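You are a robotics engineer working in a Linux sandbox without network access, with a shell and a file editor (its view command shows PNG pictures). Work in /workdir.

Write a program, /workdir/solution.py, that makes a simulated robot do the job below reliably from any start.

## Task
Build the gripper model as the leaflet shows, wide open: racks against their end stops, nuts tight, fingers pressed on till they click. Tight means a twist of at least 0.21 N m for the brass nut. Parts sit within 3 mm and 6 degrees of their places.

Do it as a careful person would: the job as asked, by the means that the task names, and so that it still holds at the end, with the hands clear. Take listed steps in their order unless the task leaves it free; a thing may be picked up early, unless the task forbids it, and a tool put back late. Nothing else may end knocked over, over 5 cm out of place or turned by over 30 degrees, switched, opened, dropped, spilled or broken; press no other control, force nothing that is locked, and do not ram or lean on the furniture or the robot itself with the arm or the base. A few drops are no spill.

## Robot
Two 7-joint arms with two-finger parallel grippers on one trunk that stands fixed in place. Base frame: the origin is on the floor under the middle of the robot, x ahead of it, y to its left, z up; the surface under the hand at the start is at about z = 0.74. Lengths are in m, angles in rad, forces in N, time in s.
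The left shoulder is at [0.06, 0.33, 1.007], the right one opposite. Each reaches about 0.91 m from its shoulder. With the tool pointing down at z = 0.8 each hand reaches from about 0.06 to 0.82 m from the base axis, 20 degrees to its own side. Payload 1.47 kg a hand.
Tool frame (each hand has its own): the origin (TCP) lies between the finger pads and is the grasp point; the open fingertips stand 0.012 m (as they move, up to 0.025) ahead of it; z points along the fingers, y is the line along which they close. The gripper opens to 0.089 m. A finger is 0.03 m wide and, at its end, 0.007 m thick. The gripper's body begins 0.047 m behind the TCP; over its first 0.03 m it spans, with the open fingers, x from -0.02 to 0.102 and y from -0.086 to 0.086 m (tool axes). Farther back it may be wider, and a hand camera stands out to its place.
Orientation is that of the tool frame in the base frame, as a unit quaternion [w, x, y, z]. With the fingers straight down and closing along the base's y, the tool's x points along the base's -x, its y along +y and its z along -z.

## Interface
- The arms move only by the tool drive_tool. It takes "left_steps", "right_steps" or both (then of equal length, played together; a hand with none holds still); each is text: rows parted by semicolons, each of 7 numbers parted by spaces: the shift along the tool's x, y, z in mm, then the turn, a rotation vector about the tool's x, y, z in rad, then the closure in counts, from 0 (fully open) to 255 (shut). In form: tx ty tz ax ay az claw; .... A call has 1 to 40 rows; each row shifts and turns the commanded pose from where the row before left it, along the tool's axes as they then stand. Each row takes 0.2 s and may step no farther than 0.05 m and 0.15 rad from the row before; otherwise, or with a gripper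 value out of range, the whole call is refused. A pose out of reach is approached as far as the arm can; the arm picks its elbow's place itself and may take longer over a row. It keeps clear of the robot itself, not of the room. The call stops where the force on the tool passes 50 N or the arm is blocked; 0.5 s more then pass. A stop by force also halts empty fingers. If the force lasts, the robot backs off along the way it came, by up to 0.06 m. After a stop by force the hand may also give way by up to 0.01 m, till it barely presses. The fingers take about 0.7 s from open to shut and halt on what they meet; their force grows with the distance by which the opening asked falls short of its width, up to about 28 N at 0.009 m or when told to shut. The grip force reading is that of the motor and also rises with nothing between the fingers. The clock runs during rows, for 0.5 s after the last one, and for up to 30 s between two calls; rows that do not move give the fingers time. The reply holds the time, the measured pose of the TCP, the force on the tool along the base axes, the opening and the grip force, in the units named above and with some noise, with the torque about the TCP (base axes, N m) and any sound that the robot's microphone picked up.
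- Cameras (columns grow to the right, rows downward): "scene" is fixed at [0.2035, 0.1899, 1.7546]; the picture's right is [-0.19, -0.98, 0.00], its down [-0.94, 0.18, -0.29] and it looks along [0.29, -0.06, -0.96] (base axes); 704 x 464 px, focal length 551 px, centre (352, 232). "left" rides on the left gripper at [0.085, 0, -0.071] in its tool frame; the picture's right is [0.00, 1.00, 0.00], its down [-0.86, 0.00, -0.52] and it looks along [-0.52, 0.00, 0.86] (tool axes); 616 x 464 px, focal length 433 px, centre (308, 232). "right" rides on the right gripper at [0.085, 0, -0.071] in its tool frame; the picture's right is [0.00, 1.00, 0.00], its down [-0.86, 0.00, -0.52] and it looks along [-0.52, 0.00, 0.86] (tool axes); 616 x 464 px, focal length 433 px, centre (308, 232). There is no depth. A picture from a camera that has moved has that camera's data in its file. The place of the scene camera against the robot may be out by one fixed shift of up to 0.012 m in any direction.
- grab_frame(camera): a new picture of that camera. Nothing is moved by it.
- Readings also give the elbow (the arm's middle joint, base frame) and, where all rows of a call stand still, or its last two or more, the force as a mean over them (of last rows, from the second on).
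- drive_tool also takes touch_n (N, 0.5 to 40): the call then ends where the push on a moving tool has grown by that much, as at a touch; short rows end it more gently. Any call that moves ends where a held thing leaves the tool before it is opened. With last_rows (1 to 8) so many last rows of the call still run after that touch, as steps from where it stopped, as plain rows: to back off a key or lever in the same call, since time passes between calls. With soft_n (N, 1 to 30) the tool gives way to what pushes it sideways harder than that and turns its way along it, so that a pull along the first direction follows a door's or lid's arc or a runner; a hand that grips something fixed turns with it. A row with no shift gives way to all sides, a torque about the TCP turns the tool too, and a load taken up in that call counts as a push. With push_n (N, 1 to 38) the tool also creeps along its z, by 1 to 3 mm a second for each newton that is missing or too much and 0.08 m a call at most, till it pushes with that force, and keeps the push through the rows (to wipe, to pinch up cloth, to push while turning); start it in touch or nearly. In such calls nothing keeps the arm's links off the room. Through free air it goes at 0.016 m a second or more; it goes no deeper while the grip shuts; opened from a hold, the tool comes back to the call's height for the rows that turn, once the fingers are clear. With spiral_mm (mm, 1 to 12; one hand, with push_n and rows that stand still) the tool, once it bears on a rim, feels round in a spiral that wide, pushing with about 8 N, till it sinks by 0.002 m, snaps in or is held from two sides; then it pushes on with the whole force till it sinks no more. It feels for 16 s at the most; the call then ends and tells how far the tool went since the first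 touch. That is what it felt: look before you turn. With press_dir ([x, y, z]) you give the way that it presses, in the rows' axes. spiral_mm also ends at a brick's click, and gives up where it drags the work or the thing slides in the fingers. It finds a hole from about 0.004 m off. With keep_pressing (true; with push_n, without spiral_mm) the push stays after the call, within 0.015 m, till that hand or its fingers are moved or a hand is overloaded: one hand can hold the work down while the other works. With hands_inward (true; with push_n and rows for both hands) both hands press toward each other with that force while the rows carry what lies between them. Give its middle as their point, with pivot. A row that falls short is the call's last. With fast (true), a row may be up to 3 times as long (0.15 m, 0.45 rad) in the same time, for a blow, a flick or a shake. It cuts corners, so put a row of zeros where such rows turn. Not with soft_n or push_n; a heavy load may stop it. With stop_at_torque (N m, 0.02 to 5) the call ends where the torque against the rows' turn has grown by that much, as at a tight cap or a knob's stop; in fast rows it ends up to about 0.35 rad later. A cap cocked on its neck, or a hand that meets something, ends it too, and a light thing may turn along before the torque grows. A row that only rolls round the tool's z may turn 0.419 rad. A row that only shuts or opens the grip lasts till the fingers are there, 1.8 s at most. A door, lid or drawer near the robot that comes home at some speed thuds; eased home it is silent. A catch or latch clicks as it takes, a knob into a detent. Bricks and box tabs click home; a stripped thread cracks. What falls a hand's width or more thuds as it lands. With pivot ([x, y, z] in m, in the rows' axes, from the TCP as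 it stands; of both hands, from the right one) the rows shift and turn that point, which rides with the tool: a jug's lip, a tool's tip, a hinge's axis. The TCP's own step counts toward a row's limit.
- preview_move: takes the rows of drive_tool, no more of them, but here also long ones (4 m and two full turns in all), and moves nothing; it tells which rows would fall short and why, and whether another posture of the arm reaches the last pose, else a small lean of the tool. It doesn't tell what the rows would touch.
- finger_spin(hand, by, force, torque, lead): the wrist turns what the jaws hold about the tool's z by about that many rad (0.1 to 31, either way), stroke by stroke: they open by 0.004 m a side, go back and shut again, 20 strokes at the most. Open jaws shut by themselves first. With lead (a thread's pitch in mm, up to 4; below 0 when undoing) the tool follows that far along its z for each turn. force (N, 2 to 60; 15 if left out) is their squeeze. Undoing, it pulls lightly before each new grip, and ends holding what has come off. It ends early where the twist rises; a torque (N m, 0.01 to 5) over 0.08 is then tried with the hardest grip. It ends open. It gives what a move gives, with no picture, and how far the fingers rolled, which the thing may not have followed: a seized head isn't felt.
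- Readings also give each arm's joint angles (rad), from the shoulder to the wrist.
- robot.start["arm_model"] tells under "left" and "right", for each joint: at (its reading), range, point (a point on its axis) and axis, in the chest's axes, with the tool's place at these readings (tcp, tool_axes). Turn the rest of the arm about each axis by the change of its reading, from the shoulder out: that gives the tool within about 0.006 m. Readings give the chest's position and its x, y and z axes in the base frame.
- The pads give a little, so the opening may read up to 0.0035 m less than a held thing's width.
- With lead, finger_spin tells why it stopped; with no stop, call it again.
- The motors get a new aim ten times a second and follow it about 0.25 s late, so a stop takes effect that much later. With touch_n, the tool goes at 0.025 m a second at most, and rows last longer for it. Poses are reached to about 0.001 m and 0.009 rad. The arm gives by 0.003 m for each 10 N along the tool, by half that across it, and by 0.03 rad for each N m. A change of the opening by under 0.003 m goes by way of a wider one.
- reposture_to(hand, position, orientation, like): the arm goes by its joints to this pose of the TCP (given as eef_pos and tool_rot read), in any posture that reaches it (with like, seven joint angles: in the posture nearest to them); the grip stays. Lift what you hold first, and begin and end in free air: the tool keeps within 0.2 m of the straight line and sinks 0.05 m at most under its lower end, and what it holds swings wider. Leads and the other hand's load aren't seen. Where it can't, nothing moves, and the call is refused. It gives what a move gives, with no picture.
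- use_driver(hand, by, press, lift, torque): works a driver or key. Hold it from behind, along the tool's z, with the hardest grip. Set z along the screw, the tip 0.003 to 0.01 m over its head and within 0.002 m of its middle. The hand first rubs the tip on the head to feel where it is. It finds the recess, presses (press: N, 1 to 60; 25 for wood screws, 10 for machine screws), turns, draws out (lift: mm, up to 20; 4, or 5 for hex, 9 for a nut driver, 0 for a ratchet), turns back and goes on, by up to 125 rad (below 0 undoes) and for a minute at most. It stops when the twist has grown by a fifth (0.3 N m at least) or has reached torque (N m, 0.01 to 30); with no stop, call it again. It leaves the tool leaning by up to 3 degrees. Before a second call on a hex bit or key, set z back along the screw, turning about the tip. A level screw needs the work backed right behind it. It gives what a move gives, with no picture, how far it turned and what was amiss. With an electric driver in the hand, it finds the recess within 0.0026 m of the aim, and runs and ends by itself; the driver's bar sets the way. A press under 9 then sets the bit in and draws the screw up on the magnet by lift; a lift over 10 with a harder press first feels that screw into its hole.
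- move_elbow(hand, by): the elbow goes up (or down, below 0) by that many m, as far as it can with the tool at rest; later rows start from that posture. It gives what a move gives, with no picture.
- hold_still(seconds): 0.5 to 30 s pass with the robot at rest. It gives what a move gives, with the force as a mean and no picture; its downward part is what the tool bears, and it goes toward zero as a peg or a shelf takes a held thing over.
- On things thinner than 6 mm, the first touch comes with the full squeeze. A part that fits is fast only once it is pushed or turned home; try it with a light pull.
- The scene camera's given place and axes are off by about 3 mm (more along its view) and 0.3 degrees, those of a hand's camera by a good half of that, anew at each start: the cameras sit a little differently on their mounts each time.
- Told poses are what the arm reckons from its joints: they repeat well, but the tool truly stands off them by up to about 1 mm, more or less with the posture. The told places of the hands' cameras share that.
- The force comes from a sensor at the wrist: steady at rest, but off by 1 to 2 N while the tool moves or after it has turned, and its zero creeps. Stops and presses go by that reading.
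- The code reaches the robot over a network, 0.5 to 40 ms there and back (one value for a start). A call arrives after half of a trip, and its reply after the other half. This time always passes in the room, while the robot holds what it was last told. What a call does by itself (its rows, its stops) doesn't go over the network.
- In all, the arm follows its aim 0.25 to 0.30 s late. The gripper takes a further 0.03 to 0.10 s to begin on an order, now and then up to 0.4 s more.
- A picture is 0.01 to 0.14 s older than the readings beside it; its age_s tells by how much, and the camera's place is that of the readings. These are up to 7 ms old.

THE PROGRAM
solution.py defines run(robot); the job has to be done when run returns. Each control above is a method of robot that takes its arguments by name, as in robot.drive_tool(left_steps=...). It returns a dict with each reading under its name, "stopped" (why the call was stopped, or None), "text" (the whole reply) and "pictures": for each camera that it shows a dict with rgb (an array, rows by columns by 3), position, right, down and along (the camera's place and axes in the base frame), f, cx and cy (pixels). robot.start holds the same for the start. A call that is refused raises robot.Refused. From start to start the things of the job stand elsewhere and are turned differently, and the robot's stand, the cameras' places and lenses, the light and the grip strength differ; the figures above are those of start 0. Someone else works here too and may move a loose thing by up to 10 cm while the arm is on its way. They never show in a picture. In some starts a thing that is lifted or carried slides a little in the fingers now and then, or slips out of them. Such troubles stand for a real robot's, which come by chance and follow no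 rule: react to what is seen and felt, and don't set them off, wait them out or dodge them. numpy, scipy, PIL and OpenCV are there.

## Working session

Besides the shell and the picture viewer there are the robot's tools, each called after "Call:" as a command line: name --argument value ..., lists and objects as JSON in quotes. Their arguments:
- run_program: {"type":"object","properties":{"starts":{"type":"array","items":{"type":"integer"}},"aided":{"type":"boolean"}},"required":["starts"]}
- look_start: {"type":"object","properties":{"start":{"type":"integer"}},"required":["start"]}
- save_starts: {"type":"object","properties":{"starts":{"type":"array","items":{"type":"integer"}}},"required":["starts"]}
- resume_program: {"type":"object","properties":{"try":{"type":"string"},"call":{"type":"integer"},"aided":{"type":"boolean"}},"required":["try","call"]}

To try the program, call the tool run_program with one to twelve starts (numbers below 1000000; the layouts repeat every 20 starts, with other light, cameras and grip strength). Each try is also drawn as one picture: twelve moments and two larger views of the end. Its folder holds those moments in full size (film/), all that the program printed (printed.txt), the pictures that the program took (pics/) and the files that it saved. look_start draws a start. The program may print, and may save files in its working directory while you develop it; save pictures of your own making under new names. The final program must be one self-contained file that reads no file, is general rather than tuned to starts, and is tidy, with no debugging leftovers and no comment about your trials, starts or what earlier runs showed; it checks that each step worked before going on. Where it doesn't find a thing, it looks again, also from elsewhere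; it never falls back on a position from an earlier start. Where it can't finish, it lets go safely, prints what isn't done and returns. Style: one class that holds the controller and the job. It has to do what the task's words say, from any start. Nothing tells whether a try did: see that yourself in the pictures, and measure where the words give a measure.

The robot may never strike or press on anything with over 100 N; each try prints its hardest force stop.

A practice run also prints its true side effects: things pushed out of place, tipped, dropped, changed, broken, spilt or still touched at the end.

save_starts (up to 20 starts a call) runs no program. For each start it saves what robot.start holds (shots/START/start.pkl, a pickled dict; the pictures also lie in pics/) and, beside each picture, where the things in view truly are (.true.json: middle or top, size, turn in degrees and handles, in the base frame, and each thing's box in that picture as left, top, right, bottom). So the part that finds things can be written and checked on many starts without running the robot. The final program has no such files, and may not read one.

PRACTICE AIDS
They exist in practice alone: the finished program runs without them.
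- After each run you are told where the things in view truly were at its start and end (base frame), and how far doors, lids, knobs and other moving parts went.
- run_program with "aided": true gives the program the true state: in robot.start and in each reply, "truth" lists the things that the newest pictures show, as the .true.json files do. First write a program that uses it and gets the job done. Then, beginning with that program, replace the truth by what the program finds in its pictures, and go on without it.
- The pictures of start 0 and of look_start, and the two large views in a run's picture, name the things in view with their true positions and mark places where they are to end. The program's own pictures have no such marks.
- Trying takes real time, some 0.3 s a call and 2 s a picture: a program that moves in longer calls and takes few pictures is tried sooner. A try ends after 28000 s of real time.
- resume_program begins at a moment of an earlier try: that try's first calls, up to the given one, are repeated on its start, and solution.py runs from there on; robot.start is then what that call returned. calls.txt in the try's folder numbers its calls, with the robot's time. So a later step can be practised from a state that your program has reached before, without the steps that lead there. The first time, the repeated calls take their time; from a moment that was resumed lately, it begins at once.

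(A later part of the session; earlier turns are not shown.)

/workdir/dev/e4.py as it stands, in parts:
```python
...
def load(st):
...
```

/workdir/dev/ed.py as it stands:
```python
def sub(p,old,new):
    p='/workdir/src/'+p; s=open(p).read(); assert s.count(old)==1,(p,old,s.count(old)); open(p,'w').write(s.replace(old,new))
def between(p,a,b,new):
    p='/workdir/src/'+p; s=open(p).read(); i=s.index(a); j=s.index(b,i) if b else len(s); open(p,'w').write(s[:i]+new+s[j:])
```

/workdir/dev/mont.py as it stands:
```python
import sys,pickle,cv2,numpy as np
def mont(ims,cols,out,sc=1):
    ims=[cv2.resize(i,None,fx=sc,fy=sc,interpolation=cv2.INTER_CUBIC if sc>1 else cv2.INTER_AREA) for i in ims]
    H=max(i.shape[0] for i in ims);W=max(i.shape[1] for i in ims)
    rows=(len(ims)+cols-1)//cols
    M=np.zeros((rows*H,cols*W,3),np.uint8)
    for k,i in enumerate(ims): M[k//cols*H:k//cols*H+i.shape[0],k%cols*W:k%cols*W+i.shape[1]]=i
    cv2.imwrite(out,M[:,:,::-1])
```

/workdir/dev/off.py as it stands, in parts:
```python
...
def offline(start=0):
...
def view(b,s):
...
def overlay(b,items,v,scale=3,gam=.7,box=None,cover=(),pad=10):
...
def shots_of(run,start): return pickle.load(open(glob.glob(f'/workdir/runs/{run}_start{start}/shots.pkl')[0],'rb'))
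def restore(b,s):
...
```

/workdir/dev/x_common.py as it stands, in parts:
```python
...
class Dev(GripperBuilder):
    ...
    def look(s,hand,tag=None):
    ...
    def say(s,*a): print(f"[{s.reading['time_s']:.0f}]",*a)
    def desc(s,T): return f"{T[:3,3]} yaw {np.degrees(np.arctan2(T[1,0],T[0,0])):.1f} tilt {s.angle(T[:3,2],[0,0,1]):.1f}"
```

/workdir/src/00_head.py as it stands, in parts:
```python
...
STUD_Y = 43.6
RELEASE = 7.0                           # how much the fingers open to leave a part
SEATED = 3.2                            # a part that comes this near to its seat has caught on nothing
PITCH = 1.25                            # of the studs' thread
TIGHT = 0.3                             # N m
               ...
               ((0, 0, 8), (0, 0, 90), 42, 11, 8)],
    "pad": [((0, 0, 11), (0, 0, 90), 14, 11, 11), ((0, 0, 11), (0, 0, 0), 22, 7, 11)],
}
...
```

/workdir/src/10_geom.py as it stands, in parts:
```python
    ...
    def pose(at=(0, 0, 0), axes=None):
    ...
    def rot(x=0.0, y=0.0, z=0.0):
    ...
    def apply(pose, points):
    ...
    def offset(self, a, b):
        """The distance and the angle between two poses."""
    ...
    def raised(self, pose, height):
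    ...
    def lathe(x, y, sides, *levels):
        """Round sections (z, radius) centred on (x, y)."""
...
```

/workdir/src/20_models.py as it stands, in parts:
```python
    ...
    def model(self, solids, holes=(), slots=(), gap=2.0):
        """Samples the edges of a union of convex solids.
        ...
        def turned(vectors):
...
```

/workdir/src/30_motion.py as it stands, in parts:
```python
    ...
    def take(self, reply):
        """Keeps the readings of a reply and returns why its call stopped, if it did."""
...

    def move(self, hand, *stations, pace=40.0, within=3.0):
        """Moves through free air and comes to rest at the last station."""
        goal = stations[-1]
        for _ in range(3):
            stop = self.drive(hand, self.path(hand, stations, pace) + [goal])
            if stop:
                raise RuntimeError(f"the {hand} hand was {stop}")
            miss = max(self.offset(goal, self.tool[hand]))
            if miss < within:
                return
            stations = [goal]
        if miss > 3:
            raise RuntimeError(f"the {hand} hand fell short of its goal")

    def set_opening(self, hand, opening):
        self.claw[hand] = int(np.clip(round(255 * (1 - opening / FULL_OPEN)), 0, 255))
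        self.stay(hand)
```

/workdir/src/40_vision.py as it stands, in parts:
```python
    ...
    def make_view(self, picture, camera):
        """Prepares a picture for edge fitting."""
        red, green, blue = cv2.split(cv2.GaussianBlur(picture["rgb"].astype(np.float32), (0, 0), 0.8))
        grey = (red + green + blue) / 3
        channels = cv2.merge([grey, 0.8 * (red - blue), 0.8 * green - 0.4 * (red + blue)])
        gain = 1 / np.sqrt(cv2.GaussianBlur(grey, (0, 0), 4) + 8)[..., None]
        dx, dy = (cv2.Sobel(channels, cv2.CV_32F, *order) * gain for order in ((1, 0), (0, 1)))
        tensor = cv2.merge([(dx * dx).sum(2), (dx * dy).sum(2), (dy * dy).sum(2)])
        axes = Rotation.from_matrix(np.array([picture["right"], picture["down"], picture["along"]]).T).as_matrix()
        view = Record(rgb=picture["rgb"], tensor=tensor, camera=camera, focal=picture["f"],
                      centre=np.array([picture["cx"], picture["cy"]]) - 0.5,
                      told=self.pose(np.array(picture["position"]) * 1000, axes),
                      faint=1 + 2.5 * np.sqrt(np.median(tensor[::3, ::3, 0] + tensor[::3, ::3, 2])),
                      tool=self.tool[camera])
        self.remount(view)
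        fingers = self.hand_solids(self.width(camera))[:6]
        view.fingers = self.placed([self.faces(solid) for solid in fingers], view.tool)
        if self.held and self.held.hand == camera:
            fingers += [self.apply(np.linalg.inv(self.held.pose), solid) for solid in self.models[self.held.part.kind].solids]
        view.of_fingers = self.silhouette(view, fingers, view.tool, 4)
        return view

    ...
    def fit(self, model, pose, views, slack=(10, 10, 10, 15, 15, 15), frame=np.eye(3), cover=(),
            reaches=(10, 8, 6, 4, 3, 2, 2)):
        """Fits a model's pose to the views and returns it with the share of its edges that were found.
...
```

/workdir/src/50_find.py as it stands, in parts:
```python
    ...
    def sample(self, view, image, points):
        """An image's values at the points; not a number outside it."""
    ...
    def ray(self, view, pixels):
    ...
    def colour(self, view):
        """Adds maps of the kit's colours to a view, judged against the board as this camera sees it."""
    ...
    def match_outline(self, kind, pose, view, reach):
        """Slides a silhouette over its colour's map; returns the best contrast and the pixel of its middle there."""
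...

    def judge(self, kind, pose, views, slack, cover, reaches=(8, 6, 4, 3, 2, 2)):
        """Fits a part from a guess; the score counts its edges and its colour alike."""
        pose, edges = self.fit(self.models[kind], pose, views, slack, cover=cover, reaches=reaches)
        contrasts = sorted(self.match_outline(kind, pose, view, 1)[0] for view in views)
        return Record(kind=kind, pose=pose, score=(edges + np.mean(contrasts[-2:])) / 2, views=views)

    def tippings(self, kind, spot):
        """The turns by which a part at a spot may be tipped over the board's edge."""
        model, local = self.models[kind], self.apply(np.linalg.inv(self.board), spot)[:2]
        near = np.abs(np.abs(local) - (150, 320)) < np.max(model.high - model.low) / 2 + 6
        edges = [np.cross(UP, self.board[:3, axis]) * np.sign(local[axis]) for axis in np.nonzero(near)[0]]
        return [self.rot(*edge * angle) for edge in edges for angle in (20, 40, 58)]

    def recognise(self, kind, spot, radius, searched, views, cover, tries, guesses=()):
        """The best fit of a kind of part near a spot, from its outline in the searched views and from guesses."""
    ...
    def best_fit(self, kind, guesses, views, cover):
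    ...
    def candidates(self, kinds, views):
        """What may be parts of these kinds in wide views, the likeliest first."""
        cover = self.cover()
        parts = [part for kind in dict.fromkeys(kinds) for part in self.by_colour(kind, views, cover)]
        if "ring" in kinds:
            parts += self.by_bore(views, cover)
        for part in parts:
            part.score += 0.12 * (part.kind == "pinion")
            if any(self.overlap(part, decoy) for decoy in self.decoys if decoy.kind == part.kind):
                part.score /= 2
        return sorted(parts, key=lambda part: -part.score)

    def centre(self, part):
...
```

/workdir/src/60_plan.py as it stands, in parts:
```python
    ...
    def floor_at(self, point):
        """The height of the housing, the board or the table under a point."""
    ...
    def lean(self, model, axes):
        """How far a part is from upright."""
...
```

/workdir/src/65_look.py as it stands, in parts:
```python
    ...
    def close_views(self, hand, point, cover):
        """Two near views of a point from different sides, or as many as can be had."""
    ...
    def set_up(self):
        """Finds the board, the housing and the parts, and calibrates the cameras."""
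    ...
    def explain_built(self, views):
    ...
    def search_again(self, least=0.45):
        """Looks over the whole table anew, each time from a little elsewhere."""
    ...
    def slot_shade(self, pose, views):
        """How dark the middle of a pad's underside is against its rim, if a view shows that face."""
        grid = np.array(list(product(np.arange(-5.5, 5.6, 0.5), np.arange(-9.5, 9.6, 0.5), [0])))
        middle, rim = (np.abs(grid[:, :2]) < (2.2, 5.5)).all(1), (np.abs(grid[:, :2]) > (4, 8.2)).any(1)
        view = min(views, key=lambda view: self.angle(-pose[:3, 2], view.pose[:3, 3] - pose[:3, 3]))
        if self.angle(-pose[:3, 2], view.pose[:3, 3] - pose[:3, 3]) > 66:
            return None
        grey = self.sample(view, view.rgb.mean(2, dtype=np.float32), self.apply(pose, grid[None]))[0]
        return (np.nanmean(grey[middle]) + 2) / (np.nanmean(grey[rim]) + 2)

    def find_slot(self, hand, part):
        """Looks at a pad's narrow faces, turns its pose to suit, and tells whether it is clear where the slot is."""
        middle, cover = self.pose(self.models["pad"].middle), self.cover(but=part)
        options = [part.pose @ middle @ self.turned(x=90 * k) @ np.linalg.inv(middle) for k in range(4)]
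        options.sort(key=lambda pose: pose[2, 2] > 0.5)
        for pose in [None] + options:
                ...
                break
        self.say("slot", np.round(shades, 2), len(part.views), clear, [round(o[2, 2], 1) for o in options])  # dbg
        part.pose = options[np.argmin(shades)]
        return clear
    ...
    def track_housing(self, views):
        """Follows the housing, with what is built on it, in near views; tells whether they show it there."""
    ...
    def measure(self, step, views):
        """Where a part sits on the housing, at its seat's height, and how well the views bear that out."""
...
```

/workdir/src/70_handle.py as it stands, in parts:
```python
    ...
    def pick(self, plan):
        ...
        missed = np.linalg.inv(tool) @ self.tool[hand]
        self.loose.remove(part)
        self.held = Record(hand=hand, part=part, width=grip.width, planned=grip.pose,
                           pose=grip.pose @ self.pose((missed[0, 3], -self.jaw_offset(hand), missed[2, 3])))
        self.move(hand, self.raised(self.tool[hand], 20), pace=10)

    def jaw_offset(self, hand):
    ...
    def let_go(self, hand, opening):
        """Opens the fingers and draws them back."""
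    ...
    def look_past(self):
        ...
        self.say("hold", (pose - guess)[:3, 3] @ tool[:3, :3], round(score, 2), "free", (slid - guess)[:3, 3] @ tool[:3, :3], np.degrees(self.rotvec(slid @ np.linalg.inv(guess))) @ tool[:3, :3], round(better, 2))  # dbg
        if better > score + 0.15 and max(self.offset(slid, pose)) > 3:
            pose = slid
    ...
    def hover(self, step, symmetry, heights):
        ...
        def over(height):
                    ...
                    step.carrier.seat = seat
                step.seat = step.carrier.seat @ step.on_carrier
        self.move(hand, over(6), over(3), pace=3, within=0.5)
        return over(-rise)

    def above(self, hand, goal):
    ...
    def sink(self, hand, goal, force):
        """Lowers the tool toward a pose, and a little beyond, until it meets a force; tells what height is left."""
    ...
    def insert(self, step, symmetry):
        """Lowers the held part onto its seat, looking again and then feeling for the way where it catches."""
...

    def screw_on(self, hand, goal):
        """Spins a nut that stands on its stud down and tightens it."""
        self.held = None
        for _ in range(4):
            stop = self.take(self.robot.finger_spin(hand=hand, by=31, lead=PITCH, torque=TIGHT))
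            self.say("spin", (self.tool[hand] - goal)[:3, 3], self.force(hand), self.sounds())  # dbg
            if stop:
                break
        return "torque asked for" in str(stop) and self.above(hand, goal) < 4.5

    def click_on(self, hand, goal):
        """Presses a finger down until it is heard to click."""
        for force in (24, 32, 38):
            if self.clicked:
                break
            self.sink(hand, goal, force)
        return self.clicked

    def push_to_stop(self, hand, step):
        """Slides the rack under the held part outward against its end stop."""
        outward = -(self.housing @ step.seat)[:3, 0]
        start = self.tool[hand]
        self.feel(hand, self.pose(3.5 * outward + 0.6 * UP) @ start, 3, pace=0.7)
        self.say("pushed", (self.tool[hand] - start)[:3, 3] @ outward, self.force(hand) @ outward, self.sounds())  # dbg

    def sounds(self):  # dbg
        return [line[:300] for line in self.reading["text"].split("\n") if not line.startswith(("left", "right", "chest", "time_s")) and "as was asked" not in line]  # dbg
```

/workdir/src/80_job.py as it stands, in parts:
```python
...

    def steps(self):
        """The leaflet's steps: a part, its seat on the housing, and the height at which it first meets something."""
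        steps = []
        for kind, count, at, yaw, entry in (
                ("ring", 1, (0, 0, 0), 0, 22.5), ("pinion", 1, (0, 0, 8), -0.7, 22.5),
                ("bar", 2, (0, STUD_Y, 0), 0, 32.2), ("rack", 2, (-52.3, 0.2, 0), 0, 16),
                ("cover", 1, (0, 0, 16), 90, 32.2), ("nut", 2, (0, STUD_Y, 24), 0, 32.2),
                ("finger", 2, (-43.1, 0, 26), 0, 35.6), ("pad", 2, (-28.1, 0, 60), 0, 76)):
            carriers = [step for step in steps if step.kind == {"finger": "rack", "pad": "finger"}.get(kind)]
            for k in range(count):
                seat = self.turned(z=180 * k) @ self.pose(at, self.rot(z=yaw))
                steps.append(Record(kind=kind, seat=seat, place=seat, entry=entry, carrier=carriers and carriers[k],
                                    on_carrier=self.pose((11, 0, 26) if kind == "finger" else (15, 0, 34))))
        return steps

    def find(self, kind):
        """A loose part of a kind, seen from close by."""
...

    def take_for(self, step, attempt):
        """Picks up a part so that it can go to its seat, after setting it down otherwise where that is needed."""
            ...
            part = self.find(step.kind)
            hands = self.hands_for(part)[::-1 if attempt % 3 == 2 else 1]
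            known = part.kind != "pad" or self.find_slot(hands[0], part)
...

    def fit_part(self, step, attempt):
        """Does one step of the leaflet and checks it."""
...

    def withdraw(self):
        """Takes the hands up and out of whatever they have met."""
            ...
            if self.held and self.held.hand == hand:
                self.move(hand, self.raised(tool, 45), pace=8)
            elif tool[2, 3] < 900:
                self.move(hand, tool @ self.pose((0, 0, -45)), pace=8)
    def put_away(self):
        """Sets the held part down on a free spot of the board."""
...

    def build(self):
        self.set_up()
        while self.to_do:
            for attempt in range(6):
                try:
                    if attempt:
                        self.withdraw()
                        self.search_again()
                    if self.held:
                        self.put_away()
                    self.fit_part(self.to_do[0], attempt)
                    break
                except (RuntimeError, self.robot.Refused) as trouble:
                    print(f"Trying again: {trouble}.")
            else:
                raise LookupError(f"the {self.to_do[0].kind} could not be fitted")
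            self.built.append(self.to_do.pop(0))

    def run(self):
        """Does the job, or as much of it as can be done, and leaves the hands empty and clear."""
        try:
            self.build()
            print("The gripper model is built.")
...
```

View /workdir/v/a.png

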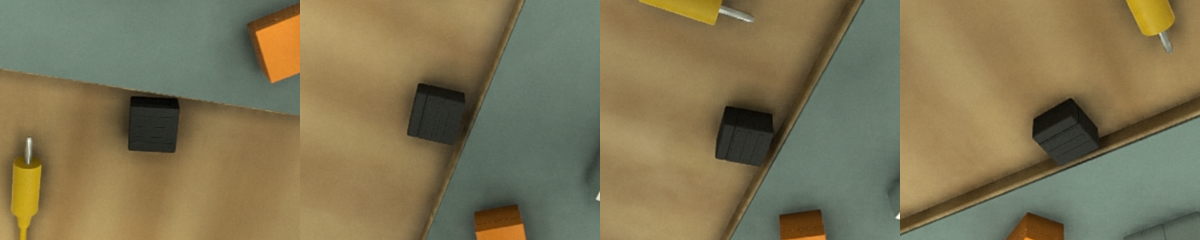

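```bash
cd /workdir/dev && python3 - <<'E'
from ed import *
sub('00_head.py','''((0, 0, 11), (0, 0, 0), 22, 7, 11)],''','''((0, 0, 11), (0, 0, 0), 22, 7, 11),
            ((0, 0, 11), (90, 0, 0), 22, 7, 11)],''')
E
cat > r1.py <<'E'
from off import *
b=offline(); ims=[]
for run,st in (('016',48),('016',45),('016',50),('016',43),('016',53),('015',44),('015',58),('015',40),('015',41)):
    S=shots_of(run,st); I=[i for i,s in enumerate(S) if s['tag'] in('inspect ring','<genexpr><look ring')]
    for i in I[::2]:
        restore(b,S[i]); b.clutter=[]; V=[b.colour(view(b,s)) for s in S[i:i+2]]; b.explain_built(V)
        r=[b.ray(v,v.centre) for v in V]; P=[np.eye(3)-np.outer(x,x) for x in r]; aim=np.linalg.solve(sum(P),sum(p@v.pose[:3,3] for p,v in zip(P,V)))
        spot=np.r_[aim[:2],b.floor_at(aim)]; m=b.models['ring']
        guesses=[b.pose(aim-a@m.middle,a) for a in [np.eye(3)]+b.tippings('ring',spot)]
        p=b.recognise('ring',spot,20,V,V,[],8,guesses)
        e=b.fit(m,p.pose,V,(.01,)*6,reaches=(2,))[1]
        sh=[]
        for v in V:
            z=8*(((v.pose[:3,3]-p.pose[:3,3])@p.pose[:3,2])>0); g=v.rgb.mean(2,dtype=np.float32)
            sh.append(np.nanmean(b.sample(v,g,b.apply(p.pose,b.lathe(0,0,24,(z,1),(z,3))[None])))/np.nanmean(b.sample(v,g,b.apply(p.pose,b.lathe(0,0,24,(z,6),(z,9))[None]))))
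        print(st,i,b.centre(p).round(),'tilt',round(b.lean(m,p.pose)),'score',round(p.score,2),'edges',round(e,2),'colour',round(2*p.score-e,2),'bore',np.round(sh,2))
        if len(ims)<16: ims+=[overlay(b,[(m,p.pose)],v,2,pad=25) for v in V]
mont(ims,8,'/workdir/v/a.png')
E
python3 r1.py
```

```text
48 22 [721. 527. 751.] tilt 90 score 0.44 edges 0.35 colour 0.54 bore [1.11 0.86]
48 24 [755. 532. 751.] tilt 90 score 0.38 edges 0.33 colour 0.42 bore [1.   1.04]
48 26 [344. 124. 751.] tilt 48 score 0.52 edges 0.67 colour 0.37 bore [0.43 0.35]
48 28 [345. 125. 750.] tilt 53 score 0.43 edges 0.52 colour 0.35 bore [0.36 0.54]
48 32 [516. 311. 756.] tilt 0 score 0.52 edges 0.67 colour 0.37 bore [0.23 0.18]
45 20 [249. 305. 744.] tilt 0 score 0.74 edges 0.74 colour 0.74 bore [0.18 0.18]
45 26 [249. 305. 744.] tilt 0 score 0.73 edges 0.72 colour 0.74 bore [0.17 0.18]
50 20 [282. 261. 744.] tilt 0 score 0.7 edges 0.67 colour 0.73 bore [0.26 0.26]
50 24 [282. 261. 744.] tilt 0 score 0.76 edges 0.77 colour 0.74 bore [0.24 0.26]
43 20 [216. 357. 745.] tilt 0 score 0.76 edges 0.78 colour 0.73 bore [0.25 0.19]
43 26 [216. 357. 744.] tilt 0 score 0.77 edges 0.79 colour 0.74 bore [0.27 0.2 ]
53 20 [586. 354. 757.] tilt 0 score 0.58 edges 0.68 colour 0.49 bore [0.16 0.14]
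53 24 [586. 354. 756.] tilt 0 score 0.62 edges 0.75 colour 0.49 bore [0.19 0.23]
44 20 [668. 425. 744.] tilt 0 score 0.3 edges 0.13 colour 0.47 bore [1.3 1.2]
58 30 [357. 238. 745.] tilt 0 score 0.62 edges 0.74 colour 0.5 bore [0.33 0.21]
40 33 [634. 168. 758.] tilt 0 score 0.46 edges 0.51 colour 0.4 bore [0.13 0.12]
41 26 [390. 268. 757.] tilt 0 score 0.64 edges 0.75 colour 0.52 bore [0.19 0.2 ]
```

View /workdir/v/a.png

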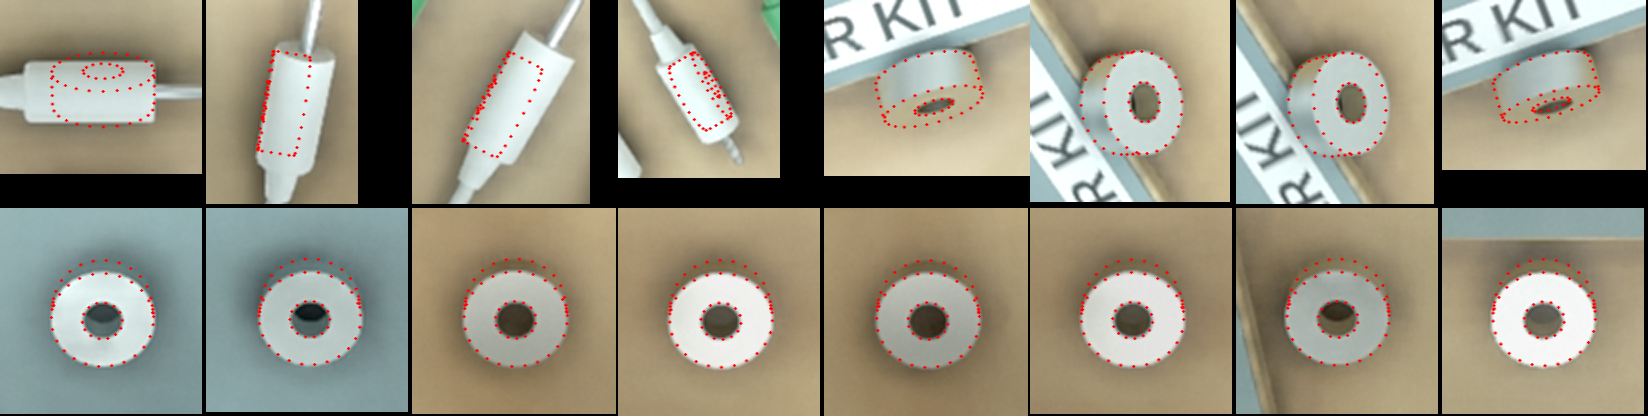

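```bash
cd /workdir && cat > dev/stats.py <<'E'
import sys,glob,re,numpy as np,collections
np.set_printoptions(precision=2,suppress=True,linewidth=170)
D=collections.defaultdict(list)
for f in [f for r in sys.argv[1:] for f in sorted(glob.glob(f'/workdir/runs/{r}_*/printed.txt'))]:
    L=open(f).read().split('\n')
    for i,l in enumerate(L):
        w=l.split()
        if len(w)<3: continue
        if w[1]=='DONE':
            for m in L[i-2:i+3]:
                if ' measure '+w[2] in m: D['done '+w[2]].append(float(m.split()[-1]))
        if w[1] in('track','pre'): D[w[1]].append(float(w[-1]))
        if w[1]=='inspect': D['inspect '+w[3]].append(float(w[5]))
        if w[1]=='gripped': D['width'].append(float(w[2])-float(w[4]))
for k in sorted(D): v=np.sort(D[k]); print(k,len(v),v[:5],np.median(v).round(2),v[-2:])
E
python3 dev/stats.py 016; python3 - <<'E'
import json,glob,collections,numpy as np
D=collections.defaultdict(list)
for s in range(20):
    T=json.load(open(glob.glob(f'/workdir/shots/{s}/pics/*scene*.true.json')[0])); T=T if isinstance(T,list) else T.get('things',T)
    B=[t for t in T if 'board' in t['name']][0]['centre']
    for t in T:
        if not any(k in t['name'] for k in('gripper h','thrust','pinion','guide','gear','cover','nut','finger','plug','lead','board')): D[t['name']].append((s,np.round(np.subtract(t['centre'],[B[0],B[1],0]),2).tolist(),t['size']))
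for k,v in D.items(): print(k,len(v),v[:3])
E
```

```text
done bar 9 [0.74 0.8  0.8  0.82 0.83] 0.83 [0.9  0.92]
done cover 4 [0.49 0.56 0.78 0.79] 0.67 [0.78 0.79]
done finger 8 [0.59 0.6  0.66 0.68 0.69] 0.68 [0.74 0.76]
done nut 8 [0.66 0.68 0.7  0.7  0.71] 0.7 [0.77 0.78]
done pad 8 [0.54 0.56 0.6  0.61 0.62] 0.62 [0.67 0.77]
done pinion 5 [0.49 0.53 0.56 0.59 0.59] 0.56 [0.59 0.59]
done rack 8 [0.59 0.61 0.62 0.67 0.67] 0.67 [0.71 0.8 ]
done ring 5 [0.62 0.65 0.67 0.71 0.79] 0.67 [0.71 0.79]
inspect bar 15 [0.78 0.79 0.79 0.82 0.82] 0.84 [0.87 0.88]
inspect cover 6 [0.82 0.85 0.85 0.86 0.88] 0.86 [0.88 0.88]
inspect finger 10 [0.73 0.75 0.79 0.79 0.8 ] 0.8 [0.83 0.83]
inspect nut 18 [0.34 0.36 0.61 0.74 0.76] 0.78 [0.8  0.81]
inspect pad 23 [0.61 0.63 0.65 0.65 0.66] 0.71 [0.74 0.74]
inspect pinion 6 [0.68 0.69 0.7  0.71 0.74] 0.7 [0.74 0.75]
inspect rack 12 [0.52 0.55 0.58 0.58 0.64] 0.66 [0.71 0.74]
inspect ring 13 [0.38 0.44 0.51 0.52 0.54] 0.61 [0.75 0.77]
pre 68 [0.01 0.53 0.54 0.55 0.58] 0.73 [0.93 0.93]
track 170 [0.32 0.33 0.37 0.39 0.43] 0.56 [0.69 0.74]
width 67 [-40.4  -0.4  -0.4  -0.3  -0.3] 0.0 [0.1 0.3]Traceback (most recent call last):
  File "<stdin>", line 5, in <module>
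IndexError: list index out of range
```

```bash
cd /workdir && ls shots/0 shots/0/pics | head -20; python3 - <<'E'
import json,glob,collections,numpy as np
D=collections.defaultdict(list)
for s in range(20):
    f=[f for f in glob.glob(f'/workdir/shots/{s}/**/*.true.json',recursive=True) if 'scene' in f][0]
    T=json.load(open(f)); T=T if isinstance(T,list) else T.get('things',T)
    B=[t for t in T if 'board' in t['name']][0]['centre']
    for t in T:
        if not any(k in t['name'] for k in('gripper h','thrust','pinion','guide','gear','cover','nut','finger','plug','lead','board')): D[t['name']].append((s,B[:2],t['centre'],t['size']))
for k,v in D.items(): print(k,len(v),v[:3])
E
grep -h "track" runs/016_*/printed.txt | awk '$NF<0.44' | cut -c1-120
```

```text
shots/0:
pics
start.pkl

shots/0/pics:
000_left.json
000_left.png
000_left.true.json
000_right.json
000_right.png
000_right.true.json
000_scene.json
000_scene.png
000_scene.true.json
[652] track [-0.01  0.24 -0.37] [338.99  76.38 798.41] yaw 89.8 tilt 0.1 0.33
[1222] track [ 0.32 -0.2   0.01] [338.88  76.14 798.45] yaw 89.8 tilt 0.2 0.43
[431] track [ 0.12  0.13 -0.19] [306.79 -21.25 798.31] yaw 70.0 tilt 0.1 0.32
[905] track [ 0.05 -0.13  0.04] [307.81 -21.18 798.02] yaw 69.4 tilt 0.3 0.43
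[487] track [ 0.08 -0.11 -0.23] [359.53 108.48 797.18] yaw 178.0 tilt 1.0 0.37
[907] track [-0.14 -0.09  0.2 ] [358.33 108.07 796.55] yaw 177.8 tilt 1.1 0.43
[444] track [ 0.03 -0.14  0.13] [411.37  73.41 798.15] yaw 135.0 tilt 0.1 0.39Traceback (most recent call last):
  File "<stdin>", line 6, in <module>
IndexError: list index out of range
```

```bash
cd /workdir && python3 - <<'E'
import json,glob,collections,numpy as np
D=collections.defaultdict(list)
for f in sorted(glob.glob('/workdir/shots/*/pics/*scene.true.json')):
    T=json.load(open(f)); T=T if isinstance(T,list) else T.get('things',T)
    B=([t['centre'][:2] for t in T if 'board' in t['name']] or [None])[0]
    for t in T:
        if not any(k in t['name'] for k in('gripper h','thrust','pinion','guide','gear','cover','nut','finger','plug','lead','board')): D[t['name']].append((f.split('/')[3],B,t['centre'],t['size']))
for k,v in D.items(): print(k,len(v),v[:4])
E
cd dev && python3 - <<'E'
import cv2,glob
from mont import mont
mont([cv2.imread(f'/workdir/runs/016_start{s}/film.png')[200:400,:,::-1] for s in (48,50,43,53)],1,'/workdir/v/a.png')
E
```

```text
gripper leaflet 2 [('5', [0.4, -0.05], [0.698, 0.011, 0.873], [0.42, 0.193, 0.265]), ('7', [0.5, 0.15], [0.792, 0.135, 0.873], [0.42, 0.193, 0.265])]
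```

View /workdir/v/a.png

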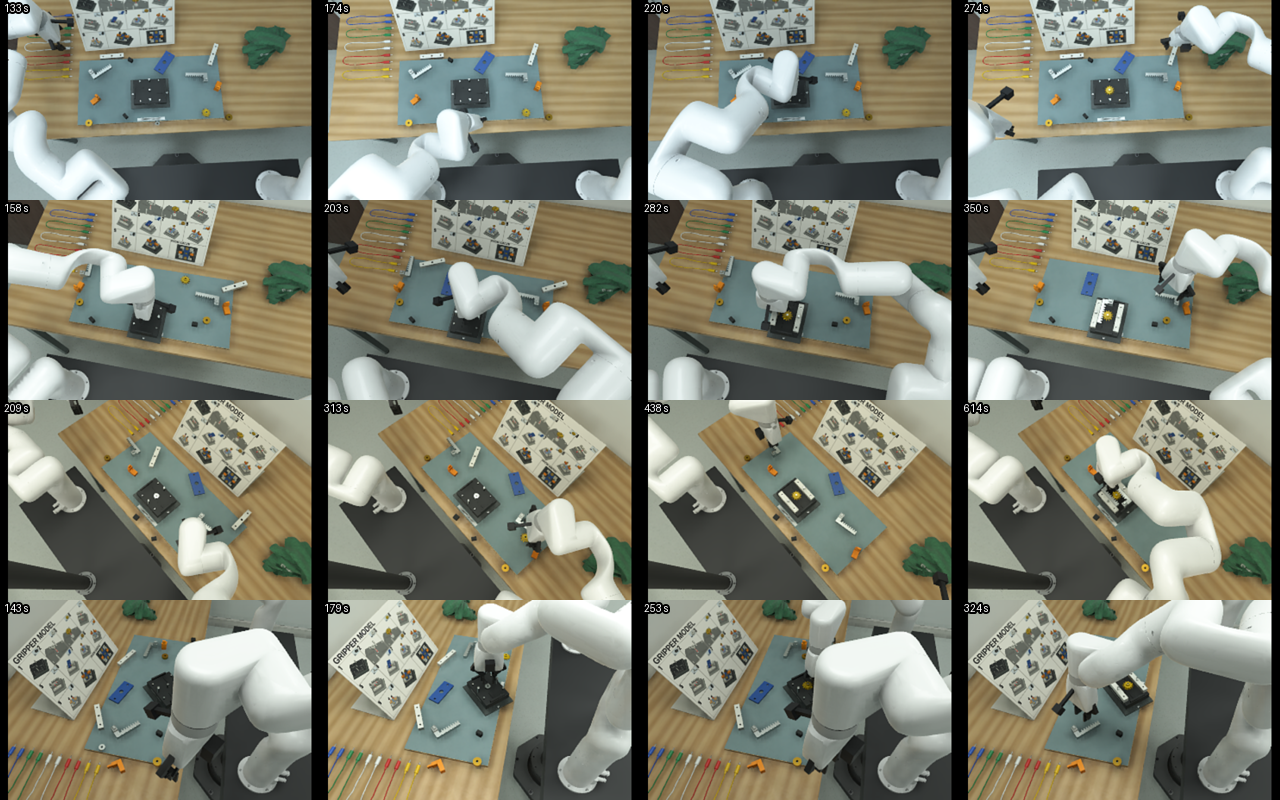

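```bash
cd /workdir/dev && python3 - <<'E'
from ed import *
# ring bore contrast, shared shade
sub('40_vision.py','view = Record(rgb=picture["rgb"], tensor','view = Record(rgb=picture["rgb"], grey=grey, tensor')
between('50_find.py','    def judge(','    def tippings(','''    def shade(self, view, pose, hollow, rim):
        """How light a view shows a part's points in a hollow against those on its rim."""
        hollow, rim = (np.nan_to_num(self.sample(view, view.grey, self.apply(pose, points[None]))).mean() + 2
                       for points in (hollow, rim))
        return hollow / rim

    def colour_match(self, kind, pose, view):
        """How well a part at a pose stands out by its colour, and a ring by its dark bore too."""
        contrast = self.match_outline(kind, pose, view, 1)[0]
        if kind != "ring":
            return contrast
        z = 8 * ((view.pose[:3, 3] - pose[:3, 3]) @ pose[:3, 2] > 4)
        shade = self.shade(view, pose, self.lathe(0, 0, 12, (z, 1), (z, 3)), self.lathe(0, 0, 12, (z, 6), (z, 9)))
        return (contrast + max(0, 1 - shade)) / 2

    def judge(self, kind, pose, views, slack, cover, reaches=(8, 6, 4, 3, 2, 2)):
        """Fits a part from a guess; the score counts its edges and its colour alike."""
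        pose, edges = self.fit(self.models[kind], pose, views, slack, cover=cover, reaches=reaches)
        contrasts = sorted(self.colour_match(kind, pose, view) for view in views)
        return Record(kind=kind, pose=pose, score=(edges + np.mean(contrasts[-2:])) / 2, views=views)

''')
sub('65_look.py','''        grey = self.sample(view, view.rgb.mean(2, dtype=np.float32), self.apply(pose, grid[None]))[0]
        return (np.nanmean(grey[middle]) + 2) / (np.nanmean(grey[rim]) + 2)
''','''        return self.shade(view, pose, grid[middle], grid[rim])
''')
sub('65_look.py',', [round(o[2, 2], 1) for o in options])',', np.round([o[2, 2] for o in options], 1))')
sub('30_motion.py','''    def move(self, hand, *stations, pace=40.0, within=3.0):''','''    def move(self, hand, *stations, pace=40.0):''')
between('30_motion.py','''            miss = max(self.offset(goal''','''    def set_opening''','''            if max(self.offset(goal, self.tool[hand])) < 3:
                return
            self.say("SHORT", self.offset(goal, self.tool[hand]), self.desc(goal), self.reading[hand + "_joint angles"], self.sounds())  # dbg
            stations = [goal]
        raise RuntimeError(f"the {hand} hand fell short of its goal")

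''')
p='70_handle.py'
sub(p,'''        self.loose.remove(part)
''','''        self.loose = [other for other in self.loose if other is not part]
''')
sub(p,'''        self.move(hand, self.raised(self.tool[hand], 20), pace=10)
''','''        self.lift(20)

    def lift(self, height):
        """Raises the held part, or lets it go if it is fast to something heavier."""
        held = self.held
        start = self.tool[held.hand]
        self.move(held.hand, self.raised(start, 5), pace=5)
        self.say("lift", self.force(held.hand))  # dbg
        if self.force(held.hand)[2] < -4.5:
            self.move(held.hand, start, pace=2)
            self.let_go(held.hand, held.width + RELEASE)
            raise RuntimeError(f"the {held.part.kind} is stuck")
        self.move(held.hand, self.raised(start, height), pace=10)
''')
sub(p,'''        if better > score + 0.15 and max(self.offset(slid, pose)) > 3:''','''        if better > score + 0.15 and np.abs(self.apply(slid, model.corners) - self.apply(pose, model.corners)).max() > 2.8:''')
sub(p,'''        self.move(hand, over(6), over(3), pace=3, within=0.5)
''','''        for height in (6, 3):
            self.say("hover", (self.tool[hand] - over(height))[:3, 3])  # dbg
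            self.move(hand, over(height), pace=3)
        self.say("hover", (self.tool[hand] - over(3))[:3, 3])  # dbg
''')
between(p,'    def screw_on(','    def push_to_stop(','''    def screw_on(self, hand, goal):
        """Spins a nut that stands on its stud down and tightens it; one that does not run down is undone again."""
        held, self.held = self.held, None
        for _ in range(4):
            stop = self.take(self.robot.finger_spin(hand=hand, by=31, lead=PITCH, torque=TIGHT))
            self.say("spin", (self.tool[hand] - goal)[:3, 3], self.force(hand), self.sounds())  # dbg
            tight = "torque asked for" in str(stop)
            if tight or self.above(hand, goal) < -3:
                break
        if tight and self.above(hand, goal) < 4.5:
            return
        for _ in range(3):
            self.take(self.robot.finger_spin(hand=hand, by=-31, lead=-PITCH, force=40))
            self.say("undo", (self.tool[hand] - goal)[:3, 3], self.width(hand), self.sounds())  # dbg
            if self.width(hand) < held.width + 1.6:
                self.held = held
                break
        else:
            self.let_go(hand, held.width + RELEASE)
        raise RuntimeError("the nut did not run down its stud")

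    def click_on(self, hand, goal):
        """Presses a finger down until it is heard to click."""
        for force in (24, 32, 38):
            if not self.clicked:
                self.sink(hand, goal, force)
        if not self.clicked:
            raise RuntimeError("the finger did not click")

''')
p='80_job.py'
between(p,'    def steps(','    def find(','''    def steps(self):
        """The leaflet's steps: a part, its place on the housing, and the height at which it first meets something."""
        steps = []
        for kind, count, at, yaw, entry in (
                ("ring", 1, (0, 0, 0), 0, 22.5), ("pinion", 1, (0, 0, 8), -0.7, 22.5),
                ("bar", 2, (0, STUD_Y, 0), 0, 32.2), ("rack", 2, (-53.6, 0.2, 0), 0, 16),
                ("cover", 1, (0, 0, 16), 90, 32.2), ("nut", 2, (0, STUD_Y, 24), 0, 32.2),
                ("finger", 2, (-42.6, 0.2, 26), 0, 35.6), ("pad", 2, (-27.6, 0.2, 60), 0, 76)):
            carriers = [step for step in steps if step.kind == {"finger": "rack", "pad": "finger"}.get(kind)]
            for k in range(count):
                place = self.turned(z=180 * k) @ self.pose(at, self.rot(z=yaw))
                steps.append(Record(kind=kind, place=place, entry=entry, carrier=carriers and carriers[k], failures=0,
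                                    seat=place @ self.pose((STOP_GAP * (kind == "rack"), 0, 0))))
        return steps

''')
sub('70_handle.py','step.seat = step.carrier.seat @ step.on_carrier','step.seat = step.carrier.seat @ np.linalg.inv(step.carrier.place) @ step.place')
sub('00_head.py','PITCH = 1.25 ','STOP_GAP = 1.3                          # a rack goes in this far from its end stop\nPITCH = 1.25 ')
sub(p,'def take_for(self, step, attempt):','def take_for(self, step):')
sub(p,'if attempt % 3 == 2 else 1]','if step.failures % 3 == 2 else 1]')
between(p,'    def fit_part(','    def withdraw(','''    def sits_well(self, hand, step):
        """Looks whether a built part is in its place, a second time from elsewhere if it does not seem so."""
        for again in (False, True):
            views = self.close_views(hand, (self.housing @ step.seat)[:3, 3], []) if again else [self.look(hand)]
            seen = views and self.track_housing(views)
            seat, score = self.measure(step, views)
            if seen and score > 0.35 and self.offset(seat, step.place)[0] < 2.4:
                step.seat = seat
                return True
        return False

    def fit_part(self, step):
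        """Does one step of the leaflet and checks it; after the last one, both pads are checked."""
        symmetry = self.take_for(step)
        hand, width = self.held.hand, self.held.width
        self.clicked = False
        goal = self.insert(step, symmetry)
        if step.kind == "nut":
            self.screw_on(hand, goal)
        if step.kind == "finger":
            self.click_on(hand, goal)
        if step.kind in ("rack", "finger", "pad"):
            self.push_to_stop(hand, step)
        self.built.append(self.to_do.pop(0))
        self.let_go(hand, width + RELEASE)
        for done in [step] + ([] if self.to_do else [self.built[-2]]):
            if not self.sits_well(hand, done) and done.kind not in ("nut", "finger"):
                self.built = [other for other in self.built if other is not done]
                self.to_do.insert(0, done)
                raise RuntimeError(f"the {done.kind} is not in its place")
        self.say("DONE", step.kind)  # dbg

''')
sub(p,'''                self.move(hand, self.raised(tool, 45), pace=8)
''','''                self.lift(45)
''')
between(p,'    def build(','    def run(','''    def build(self):
        """Goes through the steps; after a mishap it frees the hands and finds everything anew."""
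        self.set_up()
        mishap = False
        while self.to_do:
            step = self.to_do[0]
            try:
                if mishap:
                    self.withdraw()
                    self.search_again()
                if self.held:
                    self.put_away()
                self.fit_part(step)
                mishap = False
            except (RuntimeError, self.robot.Refused) as trouble:
                mishap = True
                step.failures += 1
                if step.failures == 8:
                    raise
                print(f"Trying again: {trouble}.")

''')
sub('50_find.py','''        for part in parts:
            part.score += 0.12''','''        for step in [step for step in self.to_do[:1] if step.kind in kinds and step.failures]:
            guesses = [self.housing @ self.raised(step.seat, height) for height in (0, 6, 12)]
            parts += [part for part in [self.best_fit(step.kind, guesses, views, cover)] if part.score]
        for part in parts:
            part.score += 0.12''')
E
python3 r1.py | cut -c1-60; (timeout 500 python3 e6.py 44 28 22 & timeout 500 python3 e6.py 24 35 38; wait); cd .. && python3 dev/build.py dev/x_common.py dev/x_full.py
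```

```text
48 22 [721. 527. 751.] tilt 90 score 0.32 edges 0.35 colour 
48 24 [755. 532. 751.] tilt 90 score 0.27 edges 0.33 colour 
48 26 [344. 124. 751.] tilt 48 score 0.57 edges 0.67 colour 
48 28 [345. 125. 750.] tilt 53 score 0.48 edges 0.52 colour 
48 32 [516. 311. 756.] tilt 0 score 0.62 edges 0.67 colour 0
45 20 [249. 305. 744.] tilt 0 score 0.76 edges 0.74 colour 0
45 26 [249. 305. 744.] tilt 0 score 0.75 edges 0.72 colour 0
50 20 [282. 261. 744.] tilt 0 score 0.7 edges 0.67 colour 0.
50 24 [282. 261. 744.] tilt 0 score 0.76 edges 0.77 colour 0
43 20 [216. 357. 745.] tilt 0 score 0.76 edges 0.78 colour 0
43 26 [216. 357. 744.] tilt 0 score 0.77 edges 0.79 colour 0
53 20 [586. 354. 757.] tilt 0 score 0.67 edges 0.68 colour 0
53 24 [586. 354. 756.] tilt 0 score 0.69 edges 0.75 colour 0
44 20 [668. 425. 744.] tilt 0 score 0.18 edges 0.13 colour 0
58 30 [357. 238. 745.] tilt 0 score 0.67 edges 0.74 colour 0
40 33 [633. 168. 758.] tilt 0 score 0.56 edges 0.51 colour 0
41 26 [390. 268. 757.] tilt 0 score 0.7 edges 0.75 colour 0.
24 20s 13 looked [('pad', 0.55, 2), ('ring', 0.38, 551), ('ring', 0.3, 5)] bad []
44 29s 13 looked [('pad', 0.6, 1), ('ring', 0.39, 2)] bad [('pinion', 0.78, 8)]
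35 27s 13 looked [('ring', 0.7, 2), ('rack', 0.61, 3)] bad [('nut', 0.7, 7)]
28 31s 13 looked [('pad', 0.61, 1), ('pad', 0.6, 1), ('nut', 0.58, 3), ('ring', 0.51, 543), ('ring', 0.34, 2)] bad []
38 18s 13 looked [('ring', 0.67, 2)] bad []
22 26s 13 looked [('ring', 0.57, 5)] bad []
```

```bash
cd /workdir && ls && wc -l src/*.py solution.py && python3 -c "import ast;ast.parse(open('solution.py').read())" && cat src/80_job.py
```

```text
dev
pics
runs
shots
solution.py
src
src_old1
start0
truth.py
v
    69 src/00_head.py
    21 src/05_init.py
    94 src/10_geom.py
   185 src/20_models.py
   114 src/30_motion.py
   115 src/40_vision.py
   337 src/50_find.py
   180 src/60_plan.py
   183 src/65_look.py
   180 src/70_handle.py
   137 src/80_job.py
     4 src/90_run.py
  1647 solution.py
  3266 total

    # ----------------------------------------------------------------------- job

    def steps(self):
        """The leaflet's steps: a part, its place on the housing, and the height at which it first meets something."""
        steps = []
        for kind, count, at, yaw, entry in (
                ("ring", 1, (0, 0, 0), 0, 22.5), ("pinion", 1, (0, 0, 8), -0.7, 22.5),
                ("bar", 2, (0, STUD_Y, 0), 0, 32.2), ("rack", 2, (-53.6, 0.2, 0), 0, 16),
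                ("cover", 1, (0, 0, 16), 90, 32.2), ("nut", 2, (0, STUD_Y, 24), 0, 32.2),
                ("finger", 2, (-42.6, 0.2, 26), 0, 35.6), ("pad", 2, (-27.6, 0.2, 60), 0, 76)):
            carriers = [step for step in steps if step.kind == {"finger": "rack", "pad": "finger"}.get(kind)]
            for k in range(count):
                place = self.turned(z=180 * k) @ self.pose(at, self.rot(z=yaw))
                steps.append(Record(kind=kind, place=place, entry=entry, carrier=carriers and carriers[k], failures=0,
                                    seat=place @ self.pose((STOP_GAP * (kind == "rack"), 0, 0))))
        return steps

    def find(self, kind):
        """A loose part of a kind, seen from close by."""
        for least in (0.45, 0.42, 0.38, 0.34, 0.34):
            for part in [part for part in self.loose if part.kind == kind][:1]:
                if self.inspect(self.hands_for(part)[0], part, least - 0.03):
                    return part
                self.decoys.append(part)
            self.search_again(least)
        raise LookupError(f"no {kind} was found")

    def take_for(self, step):
        """Picks up a part so that it can go to its seat, after setting it down otherwise where that is needed."""
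        for _ in range(5):
            part = self.find(step.kind)
            hands = self.hands_for(part)[::-1 if step.failures % 3 == 2 else 1]
            known = part.kind != "pad" or self.find_slot(hands[0], part)
            for direct, hand in product((True, False)[not known:], hands):
                self.park(OTHER[hand])
                plan = self.plan_direct(hand, part, step) if direct else self.plan_regrip(hand, part)
                if plan:
                    break
            else:
                break
            self.say("direct" if direct else "regrip", hand, self.apply(plan.grip.pose, [0, 0, self.fingertip(plan.grip.width)]), plan.grip.width, plan.play, "lean", round(self.angle(plan.tool[:3, 2], -UP)), "to", self.desc(plan.goal))  # dbg
            self.pick(plan)
            if direct:
                return np.linalg.inv(self.housing @ step.seat) @ plan.goal
            self.set_down(plan.goal)
        raise RuntimeError(f"there is no good grip on the {step.kind}")

    def sits_well(self, hand, step):
        """Looks whether a built part is in its place, a second time from elsewhere if it does not seem so."""
        for again in (False, True):
            views = self.close_views(hand, (self.housing @ step.seat)[:3, 3], []) if again else [self.look(hand)]
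            seen = views and self.track_housing(views)
            seat, score = self.measure(step, views)
            if seen and score > 0.35 and self.offset(seat, step.place)[0] < 2.4:
                step.seat = seat
                return True
        return False

    def fit_part(self, step):
        """Does one step of the leaflet and checks it; after the last one, both pads are checked."""
        symmetry = self.take_for(step)
        hand, width = self.held.hand, self.held.width
        self.clicked = False
        goal = self.insert(step, symmetry)
        if step.kind == "nut":
            self.screw_on(hand, goal)
        if step.kind == "finger":
            self.click_on(hand, goal)
        if step.kind in ("rack", "finger", "pad"):
            self.push_to_stop(hand, step)
        self.built.append(self.to_do.pop(0))
        self.let_go(hand, width + RELEASE)
        for done in [step] + ([] if self.to_do else [self.built[-2]]):
            if not self.sits_well(hand, done) and done.kind not in ("nut", "finger"):
                self.built = [other for other in self.built if other is not done]
                self.to_do.insert(0, done)
                raise RuntimeError(f"the {done.kind} is not in its place")
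        self.say("DONE", step.kind)  # dbg

    def withdraw(self):
        """Takes the hands up and out of whatever they have met."""
        if self.held and not self.holds():
            self.held = None
        for hand in HANDS:
            tool = self.tool[hand]
            if self.held and self.held.hand == hand:
                self.lift(45)
            elif tool[2, 3] < 900:
                self.move(hand, tool @ self.pose((0, 0, -45)), pace=8)

    def put_away(self):
        """Sets the held part down on a free spot of the board."""
        held, model = self.held, self.models[self.held.part.kind]
        self.park(OTHER[held.hand])
        for rest in sorted(model.rests, key=lambda rest: (rest @ held.pose[:3, 2])[2])[:2]:
            for pose in self.set_downs(held.hand, held.part, held, rest, self.free_spots(held.hand, held.part)):
                if self.reaches(held.hand, [self.raised(pose @ held.pose, 70), pose @ held.pose]):
                    return self.set_down(pose)
        raise RuntimeError(f"there is no room to set the {held.part.kind} down")

    def build(self):
        """Goes through the steps; after a mishap it frees the hands and finds everything anew."""
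        self.set_up()
        mishap = False
        while self.to_do:
            step = self.to_do[0]
            try:
                if mishap:
                    self.withdraw()
                    self.search_again()
                if self.held:
                    self.put_away()
                self.fit_part(step)
                mishap = False
            except (RuntimeError, self.robot.Refused) as trouble:
                mishap = True
                step.failures += 1
                if step.failures == 8:
                    raise
                print(f"Trying again: {trouble}.")

    def run(self):
        """Does the job, or as much of it as can be done, and leaves the hands empty and clear."""
        try:
            self.build()
            print("The gripper model is built.")
        except (LookupError, RuntimeError, self.robot.Refused) as trouble:
            print(f"Stopped: {trouble}. Not fitted: {', '.join(step.kind for step in self.to_do)}.")
        try:
            self.withdraw()
            if self.held:
                self.put_away()
            for hand in HANDS:
                self.park(hand)
        except (RuntimeError, self.robot.Refused) as trouble:
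            print(f"The hands could not be cleared: {trouble}.")
```

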